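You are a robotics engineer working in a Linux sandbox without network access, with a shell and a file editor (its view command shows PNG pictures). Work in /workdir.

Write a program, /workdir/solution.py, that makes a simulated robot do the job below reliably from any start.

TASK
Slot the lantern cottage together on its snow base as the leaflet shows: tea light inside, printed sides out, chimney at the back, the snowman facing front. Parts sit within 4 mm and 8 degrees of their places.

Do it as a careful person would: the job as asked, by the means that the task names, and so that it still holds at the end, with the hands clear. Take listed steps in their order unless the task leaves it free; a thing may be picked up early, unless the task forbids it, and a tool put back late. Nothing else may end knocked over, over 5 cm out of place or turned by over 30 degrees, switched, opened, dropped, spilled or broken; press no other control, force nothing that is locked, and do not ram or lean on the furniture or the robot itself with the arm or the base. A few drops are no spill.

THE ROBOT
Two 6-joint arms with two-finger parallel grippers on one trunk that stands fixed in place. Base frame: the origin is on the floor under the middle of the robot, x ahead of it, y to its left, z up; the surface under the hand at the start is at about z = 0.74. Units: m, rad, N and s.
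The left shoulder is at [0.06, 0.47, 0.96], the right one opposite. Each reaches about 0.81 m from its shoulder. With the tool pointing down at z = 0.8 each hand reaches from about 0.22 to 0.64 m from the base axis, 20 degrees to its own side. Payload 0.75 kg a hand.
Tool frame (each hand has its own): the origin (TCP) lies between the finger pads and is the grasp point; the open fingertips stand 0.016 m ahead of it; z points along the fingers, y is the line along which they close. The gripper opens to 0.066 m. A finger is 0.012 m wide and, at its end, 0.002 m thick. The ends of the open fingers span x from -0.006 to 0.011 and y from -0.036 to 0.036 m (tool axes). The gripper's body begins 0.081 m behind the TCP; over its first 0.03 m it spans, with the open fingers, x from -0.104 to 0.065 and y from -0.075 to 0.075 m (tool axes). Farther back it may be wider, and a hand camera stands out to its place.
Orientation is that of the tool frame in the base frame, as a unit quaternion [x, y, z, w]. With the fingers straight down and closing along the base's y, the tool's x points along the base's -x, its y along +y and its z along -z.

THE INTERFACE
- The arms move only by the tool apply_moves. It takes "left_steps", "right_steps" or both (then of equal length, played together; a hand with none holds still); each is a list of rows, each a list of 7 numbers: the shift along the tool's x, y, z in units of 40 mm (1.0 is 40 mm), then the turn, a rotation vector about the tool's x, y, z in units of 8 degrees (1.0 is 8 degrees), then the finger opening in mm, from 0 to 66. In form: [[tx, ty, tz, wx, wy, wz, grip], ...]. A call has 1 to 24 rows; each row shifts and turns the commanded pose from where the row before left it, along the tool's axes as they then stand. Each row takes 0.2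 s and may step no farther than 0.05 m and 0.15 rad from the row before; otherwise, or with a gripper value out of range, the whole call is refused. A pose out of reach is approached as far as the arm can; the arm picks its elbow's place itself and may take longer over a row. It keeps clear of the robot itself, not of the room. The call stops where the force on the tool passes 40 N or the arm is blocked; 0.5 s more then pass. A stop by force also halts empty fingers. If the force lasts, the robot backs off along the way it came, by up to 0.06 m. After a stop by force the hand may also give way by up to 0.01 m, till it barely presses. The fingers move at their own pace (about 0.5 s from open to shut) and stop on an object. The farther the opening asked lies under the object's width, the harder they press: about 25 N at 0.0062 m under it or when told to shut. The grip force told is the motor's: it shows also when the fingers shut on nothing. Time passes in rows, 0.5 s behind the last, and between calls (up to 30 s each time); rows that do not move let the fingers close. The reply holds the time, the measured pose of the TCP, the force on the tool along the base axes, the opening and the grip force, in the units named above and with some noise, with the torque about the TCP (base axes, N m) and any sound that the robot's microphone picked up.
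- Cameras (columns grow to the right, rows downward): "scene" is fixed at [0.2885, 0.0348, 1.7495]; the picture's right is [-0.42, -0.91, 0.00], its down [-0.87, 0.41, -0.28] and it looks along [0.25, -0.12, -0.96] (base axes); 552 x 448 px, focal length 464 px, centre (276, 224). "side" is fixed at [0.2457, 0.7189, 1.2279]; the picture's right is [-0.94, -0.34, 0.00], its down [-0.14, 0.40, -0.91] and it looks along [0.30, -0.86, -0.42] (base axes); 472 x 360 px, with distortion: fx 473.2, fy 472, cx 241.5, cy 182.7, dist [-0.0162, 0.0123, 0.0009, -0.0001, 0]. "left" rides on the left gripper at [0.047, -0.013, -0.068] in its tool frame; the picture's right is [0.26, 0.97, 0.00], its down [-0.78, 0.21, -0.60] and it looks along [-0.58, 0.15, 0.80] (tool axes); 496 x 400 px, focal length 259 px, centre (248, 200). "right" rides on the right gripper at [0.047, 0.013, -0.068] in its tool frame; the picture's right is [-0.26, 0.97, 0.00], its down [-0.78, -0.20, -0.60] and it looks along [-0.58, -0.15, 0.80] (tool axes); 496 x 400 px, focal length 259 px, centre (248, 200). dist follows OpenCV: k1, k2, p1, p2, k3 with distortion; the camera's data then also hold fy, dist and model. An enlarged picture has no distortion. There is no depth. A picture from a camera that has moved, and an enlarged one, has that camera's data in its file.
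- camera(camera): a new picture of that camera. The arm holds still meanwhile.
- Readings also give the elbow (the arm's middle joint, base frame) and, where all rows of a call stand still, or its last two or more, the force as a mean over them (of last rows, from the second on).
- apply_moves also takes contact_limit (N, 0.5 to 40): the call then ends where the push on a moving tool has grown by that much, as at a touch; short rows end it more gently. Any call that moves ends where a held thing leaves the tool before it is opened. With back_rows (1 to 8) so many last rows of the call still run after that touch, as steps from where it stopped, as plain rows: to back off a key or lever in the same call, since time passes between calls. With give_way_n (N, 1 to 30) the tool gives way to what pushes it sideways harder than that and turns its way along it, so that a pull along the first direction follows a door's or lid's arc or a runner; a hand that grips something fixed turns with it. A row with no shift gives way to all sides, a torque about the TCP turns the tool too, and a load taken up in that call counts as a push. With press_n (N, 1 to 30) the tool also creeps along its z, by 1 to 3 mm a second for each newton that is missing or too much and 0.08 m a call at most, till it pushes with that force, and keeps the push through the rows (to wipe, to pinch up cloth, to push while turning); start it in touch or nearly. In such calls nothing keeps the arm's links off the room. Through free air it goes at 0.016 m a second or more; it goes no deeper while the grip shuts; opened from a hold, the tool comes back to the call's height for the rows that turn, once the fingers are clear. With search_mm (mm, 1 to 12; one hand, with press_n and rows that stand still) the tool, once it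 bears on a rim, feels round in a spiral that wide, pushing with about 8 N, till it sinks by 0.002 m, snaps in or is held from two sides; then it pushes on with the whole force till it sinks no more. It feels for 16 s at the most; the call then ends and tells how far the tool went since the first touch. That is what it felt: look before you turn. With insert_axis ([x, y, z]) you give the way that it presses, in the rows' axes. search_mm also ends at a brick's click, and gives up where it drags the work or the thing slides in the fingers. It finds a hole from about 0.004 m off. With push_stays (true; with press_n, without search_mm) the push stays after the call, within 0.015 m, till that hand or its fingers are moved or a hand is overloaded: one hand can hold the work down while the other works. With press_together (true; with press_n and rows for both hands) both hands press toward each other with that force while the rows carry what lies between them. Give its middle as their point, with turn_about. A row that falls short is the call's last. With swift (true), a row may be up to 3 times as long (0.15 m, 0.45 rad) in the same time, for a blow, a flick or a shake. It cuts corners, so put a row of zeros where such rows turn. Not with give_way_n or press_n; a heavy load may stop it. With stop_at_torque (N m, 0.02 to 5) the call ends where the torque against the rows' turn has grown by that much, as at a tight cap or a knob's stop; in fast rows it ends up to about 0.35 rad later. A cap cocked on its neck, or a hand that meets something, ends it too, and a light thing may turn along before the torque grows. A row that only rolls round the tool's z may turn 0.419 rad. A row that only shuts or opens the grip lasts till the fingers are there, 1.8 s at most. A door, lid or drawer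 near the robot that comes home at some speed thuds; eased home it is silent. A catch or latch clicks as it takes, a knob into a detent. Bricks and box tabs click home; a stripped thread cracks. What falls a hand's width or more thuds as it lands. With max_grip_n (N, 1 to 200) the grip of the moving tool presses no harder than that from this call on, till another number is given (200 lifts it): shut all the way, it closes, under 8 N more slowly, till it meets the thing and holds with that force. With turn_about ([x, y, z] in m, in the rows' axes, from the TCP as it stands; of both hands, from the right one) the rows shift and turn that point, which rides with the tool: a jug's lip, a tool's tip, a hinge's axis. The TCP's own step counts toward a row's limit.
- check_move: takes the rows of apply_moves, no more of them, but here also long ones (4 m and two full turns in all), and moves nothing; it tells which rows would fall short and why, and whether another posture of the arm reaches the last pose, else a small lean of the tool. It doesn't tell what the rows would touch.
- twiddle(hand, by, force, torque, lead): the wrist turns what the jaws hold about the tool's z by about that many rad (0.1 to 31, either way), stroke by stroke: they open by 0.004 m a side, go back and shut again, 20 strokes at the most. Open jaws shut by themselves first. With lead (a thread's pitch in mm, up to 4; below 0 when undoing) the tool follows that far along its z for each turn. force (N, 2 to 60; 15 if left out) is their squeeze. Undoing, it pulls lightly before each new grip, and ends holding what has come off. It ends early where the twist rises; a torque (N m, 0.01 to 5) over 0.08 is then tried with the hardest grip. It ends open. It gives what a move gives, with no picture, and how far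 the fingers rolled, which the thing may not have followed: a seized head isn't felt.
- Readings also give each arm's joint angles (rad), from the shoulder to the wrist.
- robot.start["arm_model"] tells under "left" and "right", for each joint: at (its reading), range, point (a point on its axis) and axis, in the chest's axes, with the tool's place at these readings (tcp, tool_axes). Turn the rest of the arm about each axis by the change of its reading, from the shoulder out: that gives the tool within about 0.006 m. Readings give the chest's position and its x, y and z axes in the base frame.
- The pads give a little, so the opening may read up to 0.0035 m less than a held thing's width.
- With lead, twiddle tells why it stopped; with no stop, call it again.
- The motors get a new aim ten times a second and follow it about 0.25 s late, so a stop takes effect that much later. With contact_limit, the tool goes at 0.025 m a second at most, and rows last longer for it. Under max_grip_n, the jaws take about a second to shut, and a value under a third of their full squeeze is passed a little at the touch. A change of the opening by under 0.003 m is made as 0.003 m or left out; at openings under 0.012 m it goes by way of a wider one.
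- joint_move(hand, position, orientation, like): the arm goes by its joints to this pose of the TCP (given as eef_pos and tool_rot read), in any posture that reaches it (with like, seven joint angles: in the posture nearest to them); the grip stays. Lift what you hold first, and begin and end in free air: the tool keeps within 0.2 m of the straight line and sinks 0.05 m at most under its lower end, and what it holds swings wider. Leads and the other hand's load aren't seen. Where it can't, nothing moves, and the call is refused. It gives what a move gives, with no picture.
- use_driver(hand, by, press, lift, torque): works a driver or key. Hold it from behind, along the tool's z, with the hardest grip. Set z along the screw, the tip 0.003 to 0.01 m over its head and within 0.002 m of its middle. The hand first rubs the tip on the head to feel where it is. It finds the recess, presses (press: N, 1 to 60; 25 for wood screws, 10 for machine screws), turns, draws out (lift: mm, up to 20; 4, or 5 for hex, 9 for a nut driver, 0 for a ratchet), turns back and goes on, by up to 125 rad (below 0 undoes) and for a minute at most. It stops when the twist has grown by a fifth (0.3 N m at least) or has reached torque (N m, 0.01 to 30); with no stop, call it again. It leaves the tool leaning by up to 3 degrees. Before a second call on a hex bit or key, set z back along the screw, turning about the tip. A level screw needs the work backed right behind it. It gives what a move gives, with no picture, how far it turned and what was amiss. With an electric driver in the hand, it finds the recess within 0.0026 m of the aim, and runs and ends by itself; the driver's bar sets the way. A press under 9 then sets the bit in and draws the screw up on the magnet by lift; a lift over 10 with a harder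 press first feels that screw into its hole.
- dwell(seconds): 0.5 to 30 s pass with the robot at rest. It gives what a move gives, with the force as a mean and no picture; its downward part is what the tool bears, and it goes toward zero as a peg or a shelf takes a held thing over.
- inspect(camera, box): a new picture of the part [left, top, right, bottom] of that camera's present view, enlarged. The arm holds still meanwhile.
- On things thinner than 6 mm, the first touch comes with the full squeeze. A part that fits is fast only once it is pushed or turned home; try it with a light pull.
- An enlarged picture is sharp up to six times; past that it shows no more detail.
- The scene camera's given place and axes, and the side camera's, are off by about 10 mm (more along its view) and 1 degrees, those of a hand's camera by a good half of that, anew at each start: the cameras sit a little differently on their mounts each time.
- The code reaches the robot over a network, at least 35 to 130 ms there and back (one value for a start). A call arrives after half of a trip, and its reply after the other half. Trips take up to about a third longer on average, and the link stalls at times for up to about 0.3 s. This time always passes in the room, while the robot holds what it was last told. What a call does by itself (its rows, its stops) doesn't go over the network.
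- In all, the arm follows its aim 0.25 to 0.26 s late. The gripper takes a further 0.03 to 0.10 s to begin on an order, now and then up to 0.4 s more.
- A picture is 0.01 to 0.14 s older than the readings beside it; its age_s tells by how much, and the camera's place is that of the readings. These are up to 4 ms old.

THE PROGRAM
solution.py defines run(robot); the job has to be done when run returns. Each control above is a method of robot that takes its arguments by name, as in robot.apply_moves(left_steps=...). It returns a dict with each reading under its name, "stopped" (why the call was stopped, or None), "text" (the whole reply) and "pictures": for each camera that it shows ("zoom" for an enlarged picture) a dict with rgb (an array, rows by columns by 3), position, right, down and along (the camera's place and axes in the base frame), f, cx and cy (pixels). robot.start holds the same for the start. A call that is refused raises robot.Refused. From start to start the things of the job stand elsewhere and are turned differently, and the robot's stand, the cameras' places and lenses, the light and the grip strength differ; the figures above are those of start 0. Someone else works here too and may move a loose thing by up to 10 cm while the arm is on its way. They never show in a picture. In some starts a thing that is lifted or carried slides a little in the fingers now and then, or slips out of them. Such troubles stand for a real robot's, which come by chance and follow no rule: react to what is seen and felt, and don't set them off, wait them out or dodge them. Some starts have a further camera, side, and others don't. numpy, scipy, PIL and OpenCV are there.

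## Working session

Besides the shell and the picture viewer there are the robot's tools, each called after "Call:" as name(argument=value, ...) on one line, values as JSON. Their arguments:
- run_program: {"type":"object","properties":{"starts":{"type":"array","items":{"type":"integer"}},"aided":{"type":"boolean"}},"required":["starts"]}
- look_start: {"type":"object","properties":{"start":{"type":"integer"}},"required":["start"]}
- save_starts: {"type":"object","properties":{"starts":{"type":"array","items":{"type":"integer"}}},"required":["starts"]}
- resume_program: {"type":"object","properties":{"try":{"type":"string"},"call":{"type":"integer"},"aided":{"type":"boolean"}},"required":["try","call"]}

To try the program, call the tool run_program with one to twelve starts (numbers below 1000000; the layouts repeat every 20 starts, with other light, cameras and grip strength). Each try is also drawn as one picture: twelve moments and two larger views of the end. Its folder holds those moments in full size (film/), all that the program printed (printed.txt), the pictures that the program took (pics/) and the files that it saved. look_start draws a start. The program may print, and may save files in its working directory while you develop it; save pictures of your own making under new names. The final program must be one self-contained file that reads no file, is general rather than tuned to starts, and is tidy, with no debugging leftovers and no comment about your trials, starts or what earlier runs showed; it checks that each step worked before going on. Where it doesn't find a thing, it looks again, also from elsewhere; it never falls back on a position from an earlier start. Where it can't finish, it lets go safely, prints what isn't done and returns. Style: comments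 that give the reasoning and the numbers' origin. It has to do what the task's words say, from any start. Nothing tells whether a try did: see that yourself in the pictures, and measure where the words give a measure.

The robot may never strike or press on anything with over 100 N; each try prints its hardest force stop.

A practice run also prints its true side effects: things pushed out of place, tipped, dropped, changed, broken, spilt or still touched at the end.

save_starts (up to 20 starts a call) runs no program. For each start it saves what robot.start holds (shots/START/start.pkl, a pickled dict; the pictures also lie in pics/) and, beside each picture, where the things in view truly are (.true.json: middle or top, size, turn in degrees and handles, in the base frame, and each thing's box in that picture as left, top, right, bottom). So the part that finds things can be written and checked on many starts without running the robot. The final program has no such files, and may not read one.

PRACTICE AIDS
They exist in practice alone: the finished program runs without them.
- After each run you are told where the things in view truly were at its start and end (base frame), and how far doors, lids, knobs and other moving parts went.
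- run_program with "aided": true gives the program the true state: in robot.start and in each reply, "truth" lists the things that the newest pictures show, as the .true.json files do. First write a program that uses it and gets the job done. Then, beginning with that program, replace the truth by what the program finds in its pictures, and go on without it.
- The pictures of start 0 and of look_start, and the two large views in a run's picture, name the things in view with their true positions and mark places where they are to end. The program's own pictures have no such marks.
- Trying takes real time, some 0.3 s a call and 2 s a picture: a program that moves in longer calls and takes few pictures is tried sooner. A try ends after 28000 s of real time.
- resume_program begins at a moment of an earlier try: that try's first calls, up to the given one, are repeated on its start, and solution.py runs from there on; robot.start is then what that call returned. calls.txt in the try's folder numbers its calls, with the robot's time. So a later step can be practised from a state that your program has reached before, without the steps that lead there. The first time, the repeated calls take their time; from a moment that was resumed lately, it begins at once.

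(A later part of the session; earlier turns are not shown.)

```bash
cd /workdir; cat dev/p6_arm.py
```

```text
# ---------------------------------------------------------------------------------------------
# Where the hands truly are. The readings are off by some millimetres and degrees, smoothly with
# the posture, so a Kalman filter learns an error for each joint along with the board's pose.
# ---------------------------------------------------------------------------------------------

def adjoint(pose):
    """Carries a small shift and turn from a pose's own axes into those it is given in."""
    rot, out = pose[:3, :3], np.zeros((6, 6))
    out[:3, :3] = out[3:, 3:] = rot
    out[:3, 3:] = np.cross(pose[:3, 3], rot.T).T * DEG
    return out


class Reckoner:
    """The state: the board's pose, then for each arm six joint errors and the tool's offset."""

    def __init__(self, board):
        self.board = board
        self.errors, self.offsets = [np.zeros(6), np.zeros(6)], [np.eye(4), np.eye(4)]
        self.seen_at = [None, None]
        self.cov = np.diag(np.square([15, 15, 8, 0.4, 0.4, 2] + [1, 1, 1.5, 2, 2, 2, 2, 2, 2, 1, 1, 1] * 2))

    def hand_at(self, arm, joints):
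        """The hand's pose on the board when the joints read so."""
        return inverse(self.board) @ arm.link.forward(joints + self.errors[arm.index])[0] @ self.offsets[arm.index]

    def joints_for(self, arm, pose, near):
        """What the joints must read for the hand to have this pose on the board, or None."""
        errors = self.errors[arm.index]
        joints = arm.link.solve(self.board @ pose @ inverse(self.offsets[arm.index]), near + errors)
        return None if joints is None else joints - errors

    def expect(self, arm):
        """How the hand's pose depends on the state, the state's spread here, and the pose's spread."""
        first, last = 6 + 12 * arm.index, self.seen_at[arm.index]
        cov = self.cov.copy()
        if last is not None:  # the errors change by about a hundredth of the joints' travel
            drift = min(0.008 * np.linalg.norm(arm.joints - last), 0.5) * np.array([0.3, 0.5, 0.7, 1, 1, 1])
            cov[first:first + 6, first:first + 6] += np.diag(drift ** 2)
        tool, slopes = arm.link.forward(arm.joints)
        rows = np.zeros((6, len(cov)))
        rows[:, :6] = -adjoint(inverse(arm.hand.pose))
        rows[:, first:first + 6] = np.kron(np.eye(2), tool[:3, :3].T) @ slopes
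        rows[:, first + 6:first + 12] = np.eye(6)
        return rows, cov, rows @ cov @ rows.T + np.diag(np.square([0.4, 0.4, 0.4, 0.1, 0.1, 0.1]))

    def learn(self, arm, expectation, change, spread):
        """Takes over what a fit found: a change of the hand's pose, and the spread that is left."""
        rows, cov, before = expectation
        gain = cov @ rows.T @ np.linalg.inv(before)
        step = (gain @ change).reshape(-1, 6)
        self.cov = cov - gain @ (before - spread) @ gain.T
        self.board = self.board @ to_pose(step[0])
        for k in (0, 1):
            self.errors[k] = self.errors[k] + step[1 + 2 * k]
            self.offsets[k] = self.offsets[k] @ to_pose(step[2 + 2 * k])
        self.seen_at[arm.index] = arm.joints.copy()

    def doubt_board(self, mm, degrees):
        self.cov[:6, :6] += np.diag(np.square([mm, mm, 0, 0, 0, degrees]))


# ---------------------------------------------------------------------------------------------
# Moving. Friction lets each joint rest anywhere in a band around its aim, so the aim is set
# ahead by half that band in the direction in which the joint is to go.
# ---------------------------------------------------------------------------------------------

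FRICTION = np.array([0.16, 0.75, 0.25, 0.12, 0.15, 0.2])  # half the band, degrees, from the readings
STRETCH = 592.0  # shoulder to wrist: 606 mm with a straight elbow, less a margin for the errors


class Trouble(Exception):
    """Something didn't work; the step may be tried afresh."""


class Lost(Trouble):
    """A part isn't where it was believed to be."""


def read_pose(readings, side):
    rot = Rotation.from_quat(readings[side + "_tool_rot"]).as_matrix()
    return frame(rot, 1000 * np.array(readings[side + "_eef_pos"]))


def camera_pose(data):
    return squared_up(frame(np.c_[data["right"], data["down"], data["along"]], 1000 * np.array(data["position"])))


def eased(rows):
    """Shares of a way, from 0 to 1, that start and end slowly: the joints then don't overshoot."""
    t = np.linspace(0, 1, rows + 1)
    return t * t * (3 - 2 * t)


def rows_for(gap, pace):
    """How many eased rows keep a move under pace (mm a row) and under 6.5 degrees a row."""
    return max(2, int(np.ceil(1.5 * max(np.linalg.norm(gap[:3]) / pace, np.linalg.norm(gap[3:]) / 6.5))))


class Arm:
    def __init__(self, rig, side):
        start = rig.robot.start
        self.rig, self.side, self.index = rig, side, ("left", "right").index(side)
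        chest = squared_up(frame(np.array(start["chest axes"]).T, 1000 * np.array(start["chest position"])))
        self.link = Linkage(start["arm_model"][side], chest)
        self.aim = read_pose(start, side)  # the commanded pose, from which the next row starts
        self.sag = np.array([0, -0.5, 0, 0, 0, 0])  # the middle of the friction band; it is learnt
        self.grip = 66.0
        self.hand = Node(name=side + " hand")
        self.camera = Node(inverse(self.aim) @ camera_pose(start["pictures"][side]), self.hand)
        self.tips = [Node(parent=self.hand, shape=finger_shape(s, FINGER[:2]), sharp=False) for s in (1, -1)]
        self.roots = [Node(parent=tip, shape=finger_shape(s, FINGER[1:]), sharp=False)
                      for s, tip in zip((1, -1), self.tips)]
        self.wrist = Node(parent=self.hand, shape=wrist_shape(), sharp=False)
        self.update(start)

    def update(self, readings):
        self.reading = read_pose(readings, self.side)
        # The joints are told to 0.1 degrees; the tool's pose, told to 0.1 mm, refines them.
        coarse = np.array(readings[self.side + "_joint angles"])[self.link.used] / DEG
        tool, slopes = self.link.forward(coarse)
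        weights = np.array([0.4, 0.4, 0.4, 0.5, 0.5, 0.5])
        self.joints = coarse + np.linalg.lstsq(np.r_[slopes * weights[:, None], np.eye(6)], np.r_[
            gap_between(tool, self.reading) * weights, np.zeros(6)], rcond=None)[0]
        self.opening = 1000 * readings[self.side + "_opening"]
        self.force = np.array(readings[self.side + "_contact_force"])
        for sign, tip in zip((1, -1), self.tips):
            tip.pose = shift(y=sign * self.opening / 2)
        self.hand.pose = self.rig.reckoner.hand_at(self, self.joints)

    def posture(self, pose):
        """The joints for a pose on the board with the elbow up and the wrist unflipped, or None."""
        world = self.rig.reckoner.board @ pose
        reach = apply(world, [0, 0, -200]) - self.link.shoulder  # to the wrist's centre
        if not 200 < np.linalg.norm(reach) < STRETCH:
            return None
        guess = np.array([heading(reach) * self.link.axes[0, 2], 25, 75, 0, 80, 0])
        guess[5] = min(range(-150, 151, 60), key=lambda roll: np.linalg.norm(
            gap_between(self.link.forward(np.r_[guess[:5], roll])[0], world)[3:]))
        joints = self.rig.reckoner.joints_for(self, pose, guess)
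        if joints is None:
            return None
        joints[5] = wrap(joints[5])
        low, high = self.link.limits.T
        return joints if joints[4] > 20 and (joints > low + 5).all() and (joints < high - 5).all() else None

    def line(self, goal, pace=20, start=None):
        """The joints along a straight way to a pose on the board."""
        path = [self.joints if start is None else start]
        begin = self.rig.reckoner.hand_at(self, path[0])
        gap = gap_between(begin, goal)
        for share in eased(rows_for(gap, pace))[1:]:
            path.append(self.rig.reckoner.joints_for(self, moved_by(begin, gap * share), path[-1]))
            if path[-1] is None:
                raise Trouble(f"the {self.side} arm can't reach")
        return path

    def swing(self, start, end, pace=30):
        """The joints along an even way between two postures."""
        poses = [self.link.forward(start + (end - start) * s)[0] for s in np.linspace(0, 1, 9)]
        longest = np.max([np.abs(gap_between(a, b)) for a, b in zip(poses, poses[1:])], 0)
        return [start + (end - start) * s for s in eased(rows_for(8 * longest, pace))]

    def aims_along(self, path):
        """The poses to command for a path. The first only takes up the friction."""
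        ways = np.diff(path, axis=0)
        self.ways = np.sign(ways) * (np.abs(ways).sum(0) > 0.03)
        leads = self.sag + FRICTION * np.r_[self.ways[:1], self.ways]
        return [self.link.forward(joints + lead)[0] for joints, lead in zip(path, leads)]

    def rows_to(self, aims):
        """The rows that lead the commanded pose through the aims."""
        rows = []
        for aim in aims:
            gap = gap_between(self.aim, aim)
            parts = int(max(np.linalg.norm(gap[:3]) / 48, np.linalg.norm(gap[3:]) / 8.3)) + 1
            for _ in range(parts):
                after = moved_by(self.aim, gap / parts)
                rows.append([*(to_six(inverse(self.aim) @ after) / [40, 40, 40, 8, 8, 8]).tolist(), self.grip])
                self.aim = after
        return rows

    def lag(self):
        aimed = self.link.solve(self.aim, self.joints)
        return self.sag if aimed is None else aimed - self.joints

    def learn_sag(self, path):
        """After a path through free air, the joints' lag tells where their friction bands lie."""
        lag, ways = self.lag(), self.ways[-1]
        moved = (self.joints - path[max(len(path) - 6, 0)]) * ways > 0.15
        self.sag = np.where(moved, 0.4 * self.sag + 0.6 * (lag - FRICTION * ways), self.sag)
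        self.sag = np.clip(self.sag, lag - FRICTION, lag + FRICTION)

    def follow(self, path, learn=True):
        self.rig.together({self: path}, learn)

        self.grip = float(opening)
        self.rig.play({self: self.rows_to([self.aim] * 2)})

    def nudged(self, joints, point, place):
        """The joints that bring a point of the hand to a place nearby, with three joints alone.

        Joints that stay put add no friction errors, and the wrist has the shortest levers.
        """
        joints = joints.copy()
        for _ in range(2):
            spots = [apply(self.rig.reckoner.hand_at(self, joints + step), point)
                     for step in np.r_[np.zeros((1, 6)), 0.1 * np.eye(6)]]
            slopes = (np.array(spots[1:]) - spots[0]).T / 0.1
            for used in ([1, 3, 4], [1, 2, 3], [1, 2, 4], [0, 1, 2]):
                if np.linalg.svd(slopes[:, used])[1][-1] > 2.2:  # mm a degree
                    break
            joints[used] += np.linalg.solve(slopes[:, used], place - spots[0])
        return joints

    def settle(self, point, place, slack, tries=6):
        """Brings a point of the hand down to a place, within slack sideways.

        A stroke lands within about 0.4 mm of the last like it, so it is repeated with a trim.
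        """
        target = np.array(place, float)
        for _ in range(tries):
            above = self.nudged(self.joints, point, target + 5 * Z_AXIS)
            end = self.nudged(above, point, target)
            self.follow([self.joints, above, above + 0.01 * (end - above), (above + end) / 2, end], learn=False)
            miss = place - apply(self.hand.pose, point)
            if np.abs(miss[:2]).max() < slack and abs(miss[2]) < 1.5:
                return True
            target += 0.7 * miss
        return False

    def sink(self, point, depth, aside=(0, 0)):
        """Carries on downward from the commanded pose, so that the joints keep their lag."""
        spot, joints, aims = apply(self.hand.pose, point), self.joints, []
        lag = self.lag()
        for share in np.linspace(0, 1, int(abs(depth) / 2.6) + 2)[1:]:
            joints = self.nudged(joints, point, spot + share * np.r_[aside, -depth])
            aims.append(self.link.forward(joints + lag)[0])
        self.rig.play({self: self.rows_to(aims)})

    def relax(self):
        """Takes the push off whatever the hand holds or touches."""
        self.rig.play({self: self.rows_to([self.link.forward(self.joints + self.sag)[0]] * 2)})


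class Rig:
    """The robot's calls, with the arms' state kept up to date."""

    def __init__(self, robot, board):
        self.robot, self.reckoner = robot, Reckoner(board)
        self.arms = self.left, self.right = Arm(self, "left"), Arm(self, "right")

    def note(self, reply):
        for arm in self.arms:
            arm.update(reply)
        return reply

    def together(self, paths, learn=True):
        self.play({arm: arm.rows_to(arm.aims_along(path)) for arm, path in paths.items()})
        for arm, path in paths.items():
            if learn:
                arm.learn_sag(path)

    def set_grips(self, opening):
        for arm in self.arms:
            arm.grip = float(opening)
        self.play({arm: arm.rows_to([arm.aim] * 3) for arm in self.arms})

    def play(self, rows):
        longest = max(len(own) for own in rows.values())
        steps = {arm.side + "_steps": own + [[0.0] * 6 + [arm.grip]] * (longest - len(own)) for arm, own in rows.items()}
        calls = -(-longest // 24)
        for chunk in np.array_split(np.arange(longest), calls):
            reply = self.note(self.robot.apply_moves(**{key: own[chunk[0]:chunk[-1] + 1] for key, own in steps.items()}))
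            if reply["stopped"]:
                for arm in rows:
                    arm.aim = arm.reading
                raise Trouble(f"the move was stopped: {reply['stopped']}")
```

```bash
cd /workdir; cat dev/p7_scene.py
```

```text
# ---------------------------------------------------------------------------------------------
# What is known of the scene, and how pictures keep it up to date.
# ---------------------------------------------------------------------------------------------

BOARD_Z = 750.0  # the table at 740 mm and the board's 10 mm; the fits refine it
FLAT = [1, 1, 0.05, 0.05, 0.05, 1]  # the freedom of a thing that lies on a level surface
SLOTTED = [0.5, 0.5, 0.3, 0.3, 1.5, 0.5]  # and the play of a plate in a slot: mm and degrees


def pointing_down(x, y, z, yaw):
    return shift(x, y, z) @ turn(Z_AXIS, yaw) @ turn(Y_AXIS, 180)


def find_board(shots):
    """The board's rough pose in the base frame: the blue field with the white base in it."""
    pitch, corner = 5, np.array([-100.0, -900.0])
    grid = np.stack(np.meshgrid(np.arange(240), np.arange(360), indexing="ij"), -1) * pitch + corner
    ground = np.concatenate([grid, np.full((*grid.shape[:2], 1), BOARD_Z)], -1)
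    votes = np.zeros(grid.shape[:2], np.float32)
    for data in shots:
        picture = Picture(data, Node(camera_pose(data)))
        points = apply(inverse(picture.camera.pose), ground)
        uv = picture.pixel(np.where(points[..., 2:] > 1, points, [1e3, 1e3, 1]))
        colours = sample(picture.smoothed(1.0), uv)
        told = picture.inside(uv) & (colours.max(-1) > 60)  # the black robot tells nothing
        wood = np.percentile(features(picture.smoothed(1.0))[..., 1], 90)  # the blue lies 0.65 under it
        votes += np.where(features(colours)[..., 1] < wood - 0.5, 1, -1) * told
    span = np.stack(np.meshgrid(*[np.arange(-90, 91) * pitch] * 2, indexing="ij"), -1)
    best = []
    for yaw in range(-30, 31, 3):
        own = span @ turn(Z_AXIS, yaw)[:2, :2]
        beyond = np.maximum(BOARD_LOW - own, own - BOARD_HIGH).max(-1)
        blue = (beyond < 0) & (np.abs(own) > (75, 122)).any(-1)
        scores = cv2.filter2D(votes, -1, np.where(blue, 1, -0.6 * (beyond < 30)).astype(np.float32),
                              borderType=cv2.BORDER_CONSTANT)
        best.append((scores.max(), yaw, *grid.reshape(-1, 2)[scores.argmax()]))
    score, yaw, x, y = max(best)
    return shift(x, y, BOARD_Z) @ turn(Z_AXIS, yaw) if score > 1500 else None  # 6000 cells are blue


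def unlikeness(error):
    """The size of a difference of features, capped; being darker counts little, as shadows do that."""
    weighted = error * np.where(error[..., :1] < 0, [0.35, 1, 1], [0.7, 1, 1])
    return np.minimum(np.linalg.norm(weighted, axis=-1), 0.5)


def on_board(points, margin=0):
    return ((points[..., :2] > BOARD_LOW - margin) & (points[..., :2] < BOARD_HIGH + margin)).all(-1)


class Part(Node):
    """A part of the kit.

    goals: its poses on its support, any of which will do. gates: the heights over the goal at
    which it meets a slot or a rim on the way down. grips: the hand's poses in its own frame.
    width: its size between the fingers.
    """

    def __init__(self, name, shape, support, goals, gates, grips, width):
        super().__init__(shape=shape, name=name)
        self.support, self.goals, self.gates, self.grips = support, goals, gates, grips
        self.opening, self.release = width + 22, width + 12  # to come at it, and to leave it in a tight place
        self.corners = shape.edges().reshape(-1, 3)
        self.middle = (self.corners.min(0) + self.corners.max(0)) / 2
        self.radius = np.ptp(self.corners, axis=0).mean() / 2
        self.rack = None  # its pose in its rack, if it has one
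        self.rests = []  # for a loose part, the ways in which it may lie on a level surface
        self.spread = np.diag(np.square(SLOTTED))  # the covariance of its pose as last seen
        self.known = self.placed = False

    def grounded(self, pose):
        return shift(z=-apply(pose, self.corners)[:, 2].min()) @ pose

    def may_rest(self, pose, yaws):
        self.rests += [turn(Z_AXIS, yaw) @ self.grounded(pose) for yaw in yaws]

    def freedom(self, mm, degrees):
        """The covariance of a loose part's pose: it lies level unless it may lean on the board's edge."""
        points = apply(self.pose, self.corners)
        level = on_board(points).all() or not on_board(points, 10).any()
        sigmas = np.multiply(FLAT if level else 1.3, [mm, mm, mm, degrees, degrees, degrees])
        carry = adjoint(frame(self.pose[:3, :3].T, self.middle))
        return carry @ np.diag(sigmas ** 2) @ carry.T

    def footing(self):
        """Where its support belongs, also if that isn't there yet."""
        support = self.support
        return support.footing() @ support.goals[0] if isinstance(support, Part) else support.world()

    def error(self):
        """The shift of its middle and its turn to the nearest of its places in the leaflet."""
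        gaps = [gap_between(self.world() @ shift(*self.middle), self.footing() @ goal @ shift(*self.middle))
                for goal in self.goals]
        return min(gaps, key=lambda gap: np.linalg.norm(gap[3:]))


def make_parts(base):
    parts = {}

    def add(name, *more):
        parts[name] = Part(name, *more)
        return parts[name]

    def around(pose, step):
        return [pose @ turn(Z_AXIS, yaw) for yaw in range(0, 360, step)]

    def plate(name, support, goals, gates, depth):
        shape = plate_shape(name)
        # The fingertips reach so deep from its top. Leaning a little keeps the hand off the house.
        grips = [shift(z=shape.edges()[..., 2].max() - depth) @ turn(X_AXIS, lean) @ pointing_down(0, 0, FINGERTIP, yaw)
                 for lean in (0, 15, -15) for yaw in (90, -90)]
        part = add(name, shape, support, goals, gates, grips, 3)
        part.pose = part.rack = shift(*RACKS[name][:2], RACK_TOP if name in SLOTS else 3)
        part.known = True

    def slotted(name, depth):
        x, y, yaw = SLOTS[name]
        plate(name, base, [shift(x, y, BASE_TOP) @ turn(Z_AXIS, yaw)], [TAB], depth)

    # They are listed in the leaflet's order.
    light = add("tea light", tea_light_shape(), base, around(shift(RING_X, 0, BASE_TOP), 15), [4],
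                around(pointing_down(0, 0, 7 + FINGERTIP, 0), 30), 36)
    light.may_rest(np.eye(4), [0])
    for name, depth in (("door gable", 30), ("back gable", 30), ("right wall", 22), ("left wall", 22)):
        slotted(name, depth)
    roof = add("roof", roof_shape(), base, [shift(RING_X, 0, BASE_TOP + 54)], [4],
               around(pointing_down(1, 0, 48 + FINGERTIP, 0), 180), 3)
    roof.may_rest(np.eye(4), range(0, 360, 20))
    # The chimney may lie in any way, so the hand may lean from its axis by up to nearly a half turn.
    grips = [side @ shift(z=height) @ turn(Y_AXIS, lean) @ pointing_down(0, 0, FINGERTIP - depth, roll)
             for lean, height, depth in ((0, 10, 6), (55, 12.5, 4.5), (70, 12.5, 5), (90, 12.5, 6), (145, 10, 4.5))
             for side in around(np.eye(4), 90) for roll in (0, 180)[:1 + (lean > 0)]]
    chimney = add("chimney", chimney_shape(), roof, around(shift(SOCKET_X, 0, SOCKET_TOP), 90), [PEG], grips, 16)
    chimney.rack = shift(*CHIMNEY_RACK, RACK_TOP)
    for lean, yaws in ((0, (0, 30, 60)), (180, (0, 30, 60)), (90, range(0, 360, 30))):
        chimney.may_rest(turn(Y_AXIS, lean), yaws)
    slotted("tall fir foot", 20)
    slotted("short fir foot", 17)
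    for size in ("tall", "short"):
        outline = OUTLINES[size + " fir foot"]
        plate(size + " fir top", parts[size + " fir foot"], [turn(Z_AXIS, a) for a in (90, -90)],
              [outline[-3][1], outline[-1][1]], 30)
    slotted("snowman", 23)
    slotted("fence", 16)
    return parts


class Scene:
    def __init__(self, rig):
        self.rig, self.robot, self.reckoner = rig, rig.robot, rig.reckoner
        self.board, self.base = Node(shape=board_shape()), Node(shape=base_shape())
        self.parts = make_parts(self.base)

    def things(self):
        return [self.board, self.base] + [part for part in self.parts.values() if part.known]

    def bodies(self, viewer=None):
        hands = [node for arm in self.rig.arms for node in arm.tips + arm.roots + [arm.wrist] * (arm is not viewer)]
        return self.things() + hands

    def snap(self, arm, point=None, zoom=1):
        """A picture of a hand's camera, enlarged around a point of the board's frame if one is given."""
        if zoom == 1:
            return Picture(self.robot.camera(camera=arm.side)["pictures"][arm.side], arm.camera)
        view = Picture(self.robot.start["pictures"][arm.side], arm.camera)
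        half = view.size / (2 * zoom)
        middle = np.clip(view.project(point), half, view.size - half)
        box = [int(round(v)) for v in (*(middle - half), *(middle + half))]
        return Picture(self.robot.inspect(camera=arm.side, box=box)["pictures"]["zoom"], arm.camera)

    def calibrate(self, arm):
        """Finds how the camera sits relative to the fingers, from their edges at three openings."""
        spread, mount = np.diag(np.square([5, 5, 6, 0.7, 0.7, 0.7])), arm.camera.pose
        guesses = sorted(itertools.product((0, -9, 9), repeat=3), key=np.linalg.norm)
        for tip in arm.tips:
            tip.sharp = True
        for opening, zoom, reaches in ((66, 1, (24, 14, 8, 4, 3)), (36, 2.2, (14, 7, 4)), (12, 2.6, (12, 6, 4))):
            arm.set_grip(opening)
            picture = self.snap(arm, arm.hand.pose[:3, 3], zoom).without_colours()
            results = []
            for guess in guesses:
                arm.camera.pose = mount @ shift(*guess)
                fit = Fit([picture], arm.tips + arm.roots, {arm.camera: spread}, reaches, {arm.camera: mount})
                results.append((fit.support()[0], arm.camera.pose, fit.spread(arm.camera)))
                if results[-1][0] > 0.85:
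                    break
            share, mount, spread = max(results, key=lambda result: result[0])
            arm.camera.pose, guesses = mount, guesses[:1]
        for tip in arm.tips:
            tip.sharp = False
        arm.grip = 66
        return share > 0.6

    def register(self, arm, picture, parts=None):
        """Fits the hand, the base and some parts (with their sigmas) to a picture. None if it fails."""
        expectation = self.reckoner.expect(arm)
        free = {arm.hand: expectation[2], self.base: np.multiply(FLAT, [0.4, 0.4, 1, 1, 1, 0.15]), **(parts or {})}
        prior, mount = {node: node.pose.copy() for node in free}, arm.camera.pose.copy()
        bodies = self.bodies(arm)
        fixed = [body for body in self.things() if not body.rides_on(arm.hand) and body not in (parts or {})]
        sigmas = np.sqrt(np.diag(expectation[2]))
        doubt = 2.5 * picture.f * (sigmas[:2].max() / arm.camera.world()[2, 3] + sigmas[3:].max() * DEG)  # px
        near = int(6 + picture.f / 130)
        best, poses, least = None, prior, 0.55
        for search in (doubt, 2 * doubt + 2 * near):
            if search > 1.3 * near:
                roll = 2 * sigmas[5] + 1
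                picture.aim_camera(bodies, int(min(search, 110)), np.linspace(-roll, roll, 2 * int(roll / 2) + 1)
                                   if roll > 2 else (0,))
                arm.hand.pose, arm.camera.pose = arm.camera.world() @ inverse(mount), mount.copy()
            rounds = (2 * near,) * int(search > 4 * near) + (near, near // 2 + 1, 3)
            fit = Fit([picture], bodies, free, rounds, prior)
            share, hits = fit.support(fixed)
            if share > least and hits > 20:
                best, poses, least = fit, {node: node.pose for node in free}, share + 0.05
            for node in free:
                node.pose = prior[node].copy()
            if least > 0.77:
                break
        for node in free:
            node.pose = poses[node]
        if best:
            change = to_six(inverse(prior[arm.hand]) @ arm.hand.pose)
            self.reckoner.learn(arm, expectation, change, best.spread(arm.hand))
        return best

    def look(self, arm, parts=None, point=None, zoom=1):
        """Takes a picture and fits to it; if that fails, the whole view, and then with more doubt."""
        for attempt in range(3):
            fit = self.register(arm, self.snap(arm, point, 1 if attempt else zoom), parts)
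            if fit:
                return fit
            if attempt or zoom == 1:
                self.reckoner.doubt_board(6, 1)
        raise Trouble("the board isn't seen where it should be")

    def strangers(self, picture, arm, radius):
        """Places around the board where the picture shows something that no model explains.

        Returns them, the likeliest first, with the picture's colour cast.
        """
        error, owners = picture.misfit(self.bodies(arm))
        pixels = np.stack(np.meshgrid(*[np.arange(n, dtype=float) for n in picture.size]), -1)
        ground = picture.at_height(pixels, 0.5 * radius)
        near = ((ground[..., :2] > BOARD_LOW - 58) & (ground[..., :2] < BOARD_HIGH + [0, 90])).all(-1)
        near &= cv2.dilate((owners >= len(self.things())).astype(np.uint8), np.ones((25, 25), np.uint8)) == 0
        odd, cast = np.zeros(near.shape, np.uint8), np.zeros(3)
        for index in (-1, 1, 0):  # the table, the base and the board, each against its own usual look
            own = near & (owners == index)
            if own.sum() > 500:
                cast = np.median(error[own], axis=0)
                odd[own] = unlikeness(error[own] - cast) > 0.22
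        size = radius * picture.f / picture.camera.world()[2, 3]
        odd = cv2.morphologyEx(odd, cv2.MORPH_OPEN, np.ones((5, 5), np.uint8))  # thinner streaks are edges
        heat, places = cv2.GaussianBlur(odd.astype(np.float32), (0, 0), 0.6 * size), []
        while heat.max() > 0.22 and len(places) < 4:
            v, u = np.unravel_index(heat.argmax(), heat.shape)
            places.append(ground[v, u])
            cv2.circle(heat, (int(u), int(v)), int(2.5 * size), 0, -1)
        return places, cast

    def identify(self, picture, arm, part, place, cast):
        """Tries each way in which the part may rest near a place. True if the best explains the picture."""
        others = [body for body in self.bodies(arm) if body is not part]
        scenery = [Node(body.world(), None, body.shape, sharp=False) for body in others]
        without = unlikeness(picture.misfit(others, cast)[0])
        size = part.radius * picture.f / picture.camera.world()[2, 3]
        results = []

        def rate(freedom, favour=1.0):
            fit = Fit([picture], scenery + [part], {part: freedom}, (int(0.2 * size) + 4, int(0.1 * size) + 3, 4, 3))
            error, owners = picture.misfit(others + [part], cast)
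            gain = (without - unlikeness(error))[owners == len(others)].sum() / (np.pi * size ** 2)
            share, hits = fit.support()
            results.append((favour * gain * share * (hits > 12), share, part.pose, fit.spread(part)))

        before = part.pose
        if part.rack is not None and np.linalg.norm(place - part.rack[:3, 3]) < 25:
            part.pose = part.rack
            rate(SLOTTED, 1.3)  # it would look much the same standing where the rack is, but can't
        for rest in part.rests:
            middle = apply(rest, part.middle)
            seen = picture.at_height(picture.project(place), middle[2])
            part.pose = shift(*(seen - middle)[:2], 0 if on_board(seen) else TABLE_Z) @ rest
            marks = [mark for mark in picture.marks([self.board, part]) if mark[0] is part]
            if marks:
                move, _, centre = picture.best_shift(marks, int(0.8 * size))
                ends = picture.at_height(np.array([centre, centre + move]), middle[2])
                part.pose = shift(*(ends[1] - ends[0])) @ part.pose
                rate(part.freedom(4, 8))
        score, share, pose, spread = max(results + [(0, 0, None, None)], key=lambda result: result[0])
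        part.known = score > 0.06 and share > 0.55
        part.pose, part.spread = (pose, spread) if part.known else (before, part.spread)
        return part.known

    def search(self, picture, arm, part):
        places, cast = self.strangers(picture, arm, part.radius)
        return any(self.identify(picture, arm, part, place, cast) for place in places)

    def obstacles(self, ignore=()):
        """A search tree of the surfaces that stand up from the board."""
        points = np.concatenate([apply(body.world(), body.shape.points()) for body in self.things()
                                 if body not in ignore])
        return cKDTree(points[points[:, 2] > 1])

    def hull(self, arm, opening, held=()):
        """Points on the gripper and on what it holds, in its own frame."""
        points = [arm.wrist.shape.points(10)] + [apply(part.pose, part.shape.points()) for part in held]
        for sign, tip, root in zip((1, -1), arm.tips, arm.roots):
            points += [node.shape.points() + (0, sign * opening / 2, 0) for node in (tip, root)]
        return np.concatenate(points)


def room(tree, pose, points, enough=25):
    """How far the points of a body in this pose keep from the obstacles, up to enough."""
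    return min(tree.query(apply(pose, points), distance_upper_bound=enough)[0].min(), enough)


def headroom(pose, points):
    """How far the points of a body in this pose keep above the board and the table."""
    points = apply(pose, points)
    return (points[:, 2] - np.where(on_board(points, 2), 0, TABLE_Z)).min()
```

```bash
cd /workdir; cat dev/p8_skills.py
```

```text
# ---------------------------------------------------------------------------------------------
# Handling the parts.
# ---------------------------------------------------------------------------------------------

MARGIN = 17.0  # kept from everything on the way: the readings' errors and the arm's lag
HOVER = 3.0  # over a slot's mouth for the last look


class Hands:
    def __init__(self, scene):
        self.scene, self.rig = scene, scene.rig

    def held(self, arm):
        return [part for part in self.scene.parts.values() if part.parent is arm.hand]

    def travel(self, arm, goal):
        """Rises as far as the things on the way demand, swings over, and comes down to the goal."""
        held, reckoner = self.held(arm), self.rig.reckoner
        tree = self.scene.obstacles(held)
        hull = self.scene.hull(arm, max(arm.opening, arm.grip), held)
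        here = arm.hand.pose

        def clear(joints):
            pose = reckoner.hand_at(arm, joints)
            return headroom(pose, hull) > MARGIN + 5 and room(tree, pose, hull, MARGIN + 1) > MARGIN

        rises = range(0, 260, 15)
        starts = {up: reckoner.joints_for(arm, shift(z=up) @ here, arm.joints) for up in rises}
        ends = {up: arm.posture(shift(z=up) @ goal) for up in rises}
        starts, ends = ({up: joints for up, joints in own.items() if joints is not None and clear(joints)}
                        for own in (starts, ends))
        shares = np.linspace(0, 1, 33)[1:-1][np.argsort(np.arange(1, 32) % 4 > 0, kind="stable")]  # coarse ones first
        for up, down in sorted(itertools.product(starts, ends), key=lambda pair: sum(pair) + 0.2 * max(pair)):
            if all(clear(starts[up] + (ends[down] - starts[up]) * share) for share in shares):
                path = arm.line(shift(z=up) @ here) if up else [arm.joints]
                path += arm.swing(path[-1], ends[down])[1:]
                if down:
                    path += arm.line(goal, start=path[-1])[1:]
                return arm.follow(path)
        raise Trouble(f"there is no clear way for the {arm.side} arm")

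    def park(self, arm):
        """Out to its own side, where it hides nothing and the other arm has room."""
        spot = inverse(self.rig.reckoner.board) @ pointing_down(300, arm.link.shoulder[1] * 0.95, BOARD_Z + 230, 0)
        if np.linalg.norm(gap_between(arm.hand.pose, spot)[:3]) > 40:
            self.travel(arm, spot)

    def make_way(self, arm, goal):
        """Parks the other arm if this one is to work near it."""
        other = self.rig.arms[1 - arm.index]
        if (other.hand.pose[1, 3] - goal[1, 3]) * np.sign(other.link.shoulder[1]) < 270:
            self.park(other)

    def vantage(self, arm, point, height):
        """A pose from which the camera sees a point 15 degrees off straight down, clear of the fingers."""
        for lower in (0, 30, 60):
            for yaw in (0, 30, -30, 60, -60, 90, -90):
                pose = pointing_down(*point[:2], height - lower, yaw) @ shift(0.28 * (height - lower + 68) - 47)
                if arm.posture(pose) is not None:
                    return pose
        return None

    def view(self, point, height=250, arms=None):
        """Brings the nearer camera over a point of the board. Returns its arm, or None if out of reach."""
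        world = apply(self.rig.reckoner.board, [*point[:2], 0])
        for arm in arms or sorted(self.rig.arms, key=lambda arm: np.linalg.norm(arm.link.shoulder - world)):
            pose = self.vantage(arm, point, height)
            if pose is not None:
                self.make_way(arm, pose)
                arm.grip = 66
                self.travel(arm, pose)
                return arm
        return None

    def find(self, part):
        """Looks for a loose part, first where it was last known to be and then ever farther off."""
        small = part.radius < 15
        last = apply(part.pose, part.middle) * (1, 1, 0)
        grid = [np.array([x, y, 0.0]) for x in (-150, -20, 90) for y in np.linspace(-300, 300, 5 if small else 3)]
        spots, aimed = [last] + sorted(grid, key=lambda spot: np.linalg.norm(spot - last)), False
        part.known = False
        while spots:
            spot = spots.pop(0)
            arm = self.view(spot)
            if arm is None:
                continue
            picture = self.scene.look(arm).picture
            if small:
                picture = self.scene.snap(arm, spot, 2.3)
            if self.scene.search(picture, arm, part):
                if aimed or picture.inside(picture.project(apply(part.pose, part.corners)), -5).all():
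                    return
                spots.insert(0, apply(part.pose, part.middle))  # the border cuts it off: aim at it
                part.known, aimed = False, True
        raise Trouble(f"the {part.name} is nowhere to be seen")

    def choose(self, arm, part, targets, lift):
        """The grip and the target that the arm reaches with the most room around the gripper, or None."""
        tree, wrist = self.scene.obstacles([part]), arm.wrist.shape.points()
        hulls = self.scene.hull(arm, part.opening), self.scene.hull(arm, part.release)

        def rating(pose, hull, rise, least):
            """None if the hand can't be there."""
            fingers = min(room(tree, pose, hull, 12), 12 if headroom(pose, hull) > 0 else -1)
            body = min(room(tree, pose, wrist), headroom(pose, wrist))
            if fingers < least or body < 7:
                return None
            postures = [arm.posture(shift(z=up) @ pose) for up in (0, rise)]
            if any(joints is None for joints in postures):
                return None
            strain = 0.02 * abs(postures[0][5]) + 0.04 * abs(postures[0][3]) + 25 * (1 + pose[2, 2])
            return fingers + min(body, 15) + 0.2 * body - strain

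        options = []
        for grip in part.grips:
            first = rating(part.world() @ grip, hulls[0], 60, 1) if (part.world() @ grip)[2, 2] < -0.75 else None
            if first is not None:
                for target in targets:
                    last = rating(target @ grip, hulls[1], lift, 0) if (target @ grip)[2, 2] < 0.1 else None
                    if last is not None:
                        options.append((first + last, len(options), grip, target))
        return max(options)[2:] if options else None

    def take(self, arm, part, grip):
        self.make_way(arm, part.world())
        arm.grip = part.opening
        self.travel(arm, part.world() @ grip @ shift(z=-45))
        before = part.pose
        fit = self.scene.look(arm, {part: part.spread + (part.freedom(1.5, 2) if part.rests else 0)})
        if fit.support([part])[0] < 0.5:
            part.pose = before
            raise Lost(f"the {part.name} isn't where it was")
        goal = part.world() @ grip
        arm.follow(arm.line(goal, 10))
        miss = gap_between(arm.hand.pose, goal)
        if np.abs(miss[:2]).max() > 1.8 or abs(miss[2]) > 2.5:
            arm.settle(np.zeros(3), goal[:3, 3], 1.4, 3)
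        arm.set_grip(0)
        part.attach(arm.hand)
        # The pads square it up and centre it; it keeps what they leave free.
        part.pose = to_pose(to_six(part.pose @ grip) * [1, 0, 1, 0, 1, 0]) @ inverse(grip)
        part.placed = False
        arm.follow(arm.line(shift(z=30) @ arm.hand.pose, 8))
        self.check_hold(arm, part)

    def check_hold(self, arm, part, point=None, zoom=1):
        """Fits the hand and the part, which may slide and turn between the pads but hardly across them."""
        carry = adjoint(inverse(part.pose))
        spread = carry @ np.diag(np.square([1.5, 0.3, 1.5, 0.4, 1.5, 0.5])) @ carry.T
        fit = self.scene.look(arm, {part: spread}, point, zoom)
        share, hits = fit.support([part])
        if share < 0.35 and hits < 12:
            raise Lost(f"the {part.name} isn't in the hand")

    def let_go(self, arm, part):
        arm.relax()
        arm.set_grip(part.release)
        part.attach(None)
        arm.follow(arm.line(shift(z=50) @ arm.hand.pose, 14))

    def seat(self, arm, part, target, gates):
        """Lowers the held part through its gates until it sits at the target, and lets go."""
        def above(height):
            return shift(z=height) @ target @ inverse(part.pose)

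        def height():
            return part.world()[2, 3] - target[2, 3]

        def aside():
            return 0.5 * (target[:2, 3] - apply(arm.hand.pose, part.pose[:3, 3])[:2])

        self.make_way(arm, target)
        # A side wall only just fits between the gables, so it comes down outside them.
        outside = shift(*target[:3, 0] * (-12 if "wall" in part.name else 0))
        self.travel(arm, outside @ above(gates[0] + 12))
        self.check_hold(arm, part)
        path = arm.line(outside @ above(gates[0] + HOVER + 3), 6)
        arm.follow(path + arm.line(above(gates[0] + HOVER + 2), 4, path[-1])[1:] * ("wall" in part.name))
        for gate in gates:
            # The point that meets the gate first: the end of a tab, or a fir top's slit.
            lead = np.array([0, 0, max(part.corners[:, 2].min(), -gate)])
            for offset in (0, 0, 1.5, -1.5, 3, -3):
                self.check_hold(arm, part, apply(target, lead + gate * Z_AXIS), 1 if part.name == "roof" else 2.8)
                point = apply(part.pose, lead)
                arm.settle(point, apply(target, lead + (0, offset, gate + HOVER)), 0.55)
                for _ in range(3):
                    arm.sink(point, np.clip(height() - gate + 4, 2.5, 8), aside() * (offset == 0))
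                    if height() < gate - 2.3:
                        break
                else:
                    arm.follow(arm.line(shift(z=gate + HOVER + 2 - height()) @ arm.hand.pose, 3), learn=False)
                    continue
                break
            else:
                raise Trouble(f"the {part.name} doesn't go in")
            if gate != gates[-1]:
                arm.sink(point, height() - gates[-1] - HOVER - 2, aside())
        arm.sink(point, height() + 2.5, aside())
        for _ in range(2):
            if height() > 1.3:
                arm.sink(point, 3)
        self.let_go(arm, part)
        part.pose, part.spread = target, np.diag(np.square(SLOTTED))

    def set_down(self, arm, part, target):
        """Puts the held part down on a free place of the board."""
        self.make_way(arm, target)
        self.travel(arm, shift(z=20) @ target @ inverse(part.pose))
        self.check_hold(arm, part)
        arm.follow(arm.line(shift(z=5) @ target @ inverse(part.pose), 6))
        for _ in range(3):
            gap = headroom(part.world(), part.corners)
            if gap > 1:
                arm.sink(np.zeros(3), gap + 0.5)
        self.let_go(arm, part)
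        part.spread = part.freedom(2, 3)

    def rack_grip(self, arm, move):
        """Where this hand holds the board while it slides: at one of the racks, clear of the parts."""
        options, hull = [], self.scene.hull(arm, 30)
        everything = self.scene.obstacles([self.scene.board])
        for name, (x, y, width) in RACKS.items():
            if y * arm.link.shoulder[1] < 0:
                continue
            part = self.scene.parts[name]
            others = everything if part.placed else self.scene.obstacles([self.scene.board, part])
            for yaw, lean in itertools.product((90, -90), (0, 12, 24)):
                tips = shift(x, y + np.sign(y) * width / 4 * (lean > 0), 4) @ turn(X_AXIS, -lean * np.sign(y))
                grip = tips @ pointing_down(0, 0, FINGERTIP, yaw)
                postures = [arm.posture(place @ grip @ shift(z=-back))
                            for place in (np.eye(4), move) for back in (0, 90)]
                if all(joints is not None for joints in postures):
                    space = min(room(others, grip, hull), room(everything, grip, arm.wrist.shape.points()), 18)
                    # Racks far apart steer best, and near the board's middle line they twist it least.
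                    liking = abs(y) / 40 - abs(x + 20) / 50 - lean / 8 - abs(postures[0][5]) / 100
                    if space > 4:
                        options.append((space + liking, len(options), grip))
        if not options:
            raise Trouble(f"the {arm.side} hand reaches no rack to slide the board by")
        return max(options)[2]

    def slide(self, goal):
        """Slides the board to a pose in the base frame, with a rack in each hand."""
        reckoner, arms = self.rig.reckoner, self.rig.arms
        grips = {arm: self.rack_grip(arm, inverse(reckoner.board) @ goal) for arm in arms}
        for arm in sorted(arms, key=lambda arm: abs(arm.hand.pose[1, 3])):  # the one over the middle first
            arm.grip = 32
            self.travel(arm, grips[arm] @ shift(z=-75))
            self.scene.look(arm)
        self.rig.together({arm: arm.line(grips[arm] @ shift(z=-12), 14) for arm in arms})
        self.rig.together({arm: arm.line(grips[arm], 4) for arm in arms})
        self.rig.set_grips(0)
        holds = {arm: arm.hand.pose.copy() for arm in arms}

        def moved():
            """How the board has moved, as the fingertips tell."""
            (a, b), (c, d) = ([apply(pose, [0, 0, FINGERTIP - 5]) for pose in poses]
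                              for poses in (holds.values(), [arm.hand.pose for arm in arms]))
            rot = turn(Z_AXIS, wrap(heading(d - c) - heading(b - a)))
            return shift(*((c + d) / 2 - apply(rot, (a + b) / 2))[:2]) @ rot

        # The soft joints trail their aims under the board's drag, so each leg leads by what the last lacked.
        whole = gap_between(np.eye(4), inverse(reckoner.board) @ goal) * [1, 1, 0, 0, 0, 1]
        legs = int(np.linalg.norm(whole[:2]) / 80) + 1
        leads = {arm: arm.sag.copy() for arm in arms}
        paths = {arm: [arm.joints] for arm in arms}
        try:
            for leg in range(legs + 2):
                shares = np.linspace(min(leg / legs, 1), min((leg + 1) / legs, 1), 8 if leg < legs else 4)[1:]
                rows = {}
                for arm in arms:
                    path = paths[arm] = paths[arm][-1:]
                    for share in shares:
                        path.append(reckoner.joints_for(arm, to_pose(whole * share) @ holds[arm], path[-1]))
                        if path[-1] is None:
                            raise Trouble(f"the {arm.side} arm can't follow the board")
                    before = arm.lag()
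                    rows[arm] = arm.rows_to([arm.link.forward(joints + before + (leads[arm] - before) * min(k / 3, 1))[0]
                                             for k, joints in enumerate(path) if k])
                self.rig.play(rows)
                for arm in arms:
                    leads[arm] = arm.sag + np.clip(leads[arm] - arm.sag + 0.6 * (paths[arm][-1] - arm.joints), -6, 6)
                if leg >= legs - 1 and np.abs(to_six(moved()) - whole).max() < 6:
                    break
        finally:
            self.rig.play({arm: arm.rows_to([arm.link.forward(arm.joints + arm.sag)[0]] * 2) for arm in arms})
            reckoner.board = reckoner.board @ moved()
            reckoner.doubt_board(4, 0.7)
            self.rig.set_grips(32)
            self.rig.together({arm: arm.line(arm.hand.pose @ shift(z=-85), 16) for arm in arms})
        for arm in arms:
            self.scene.look(arm)
```

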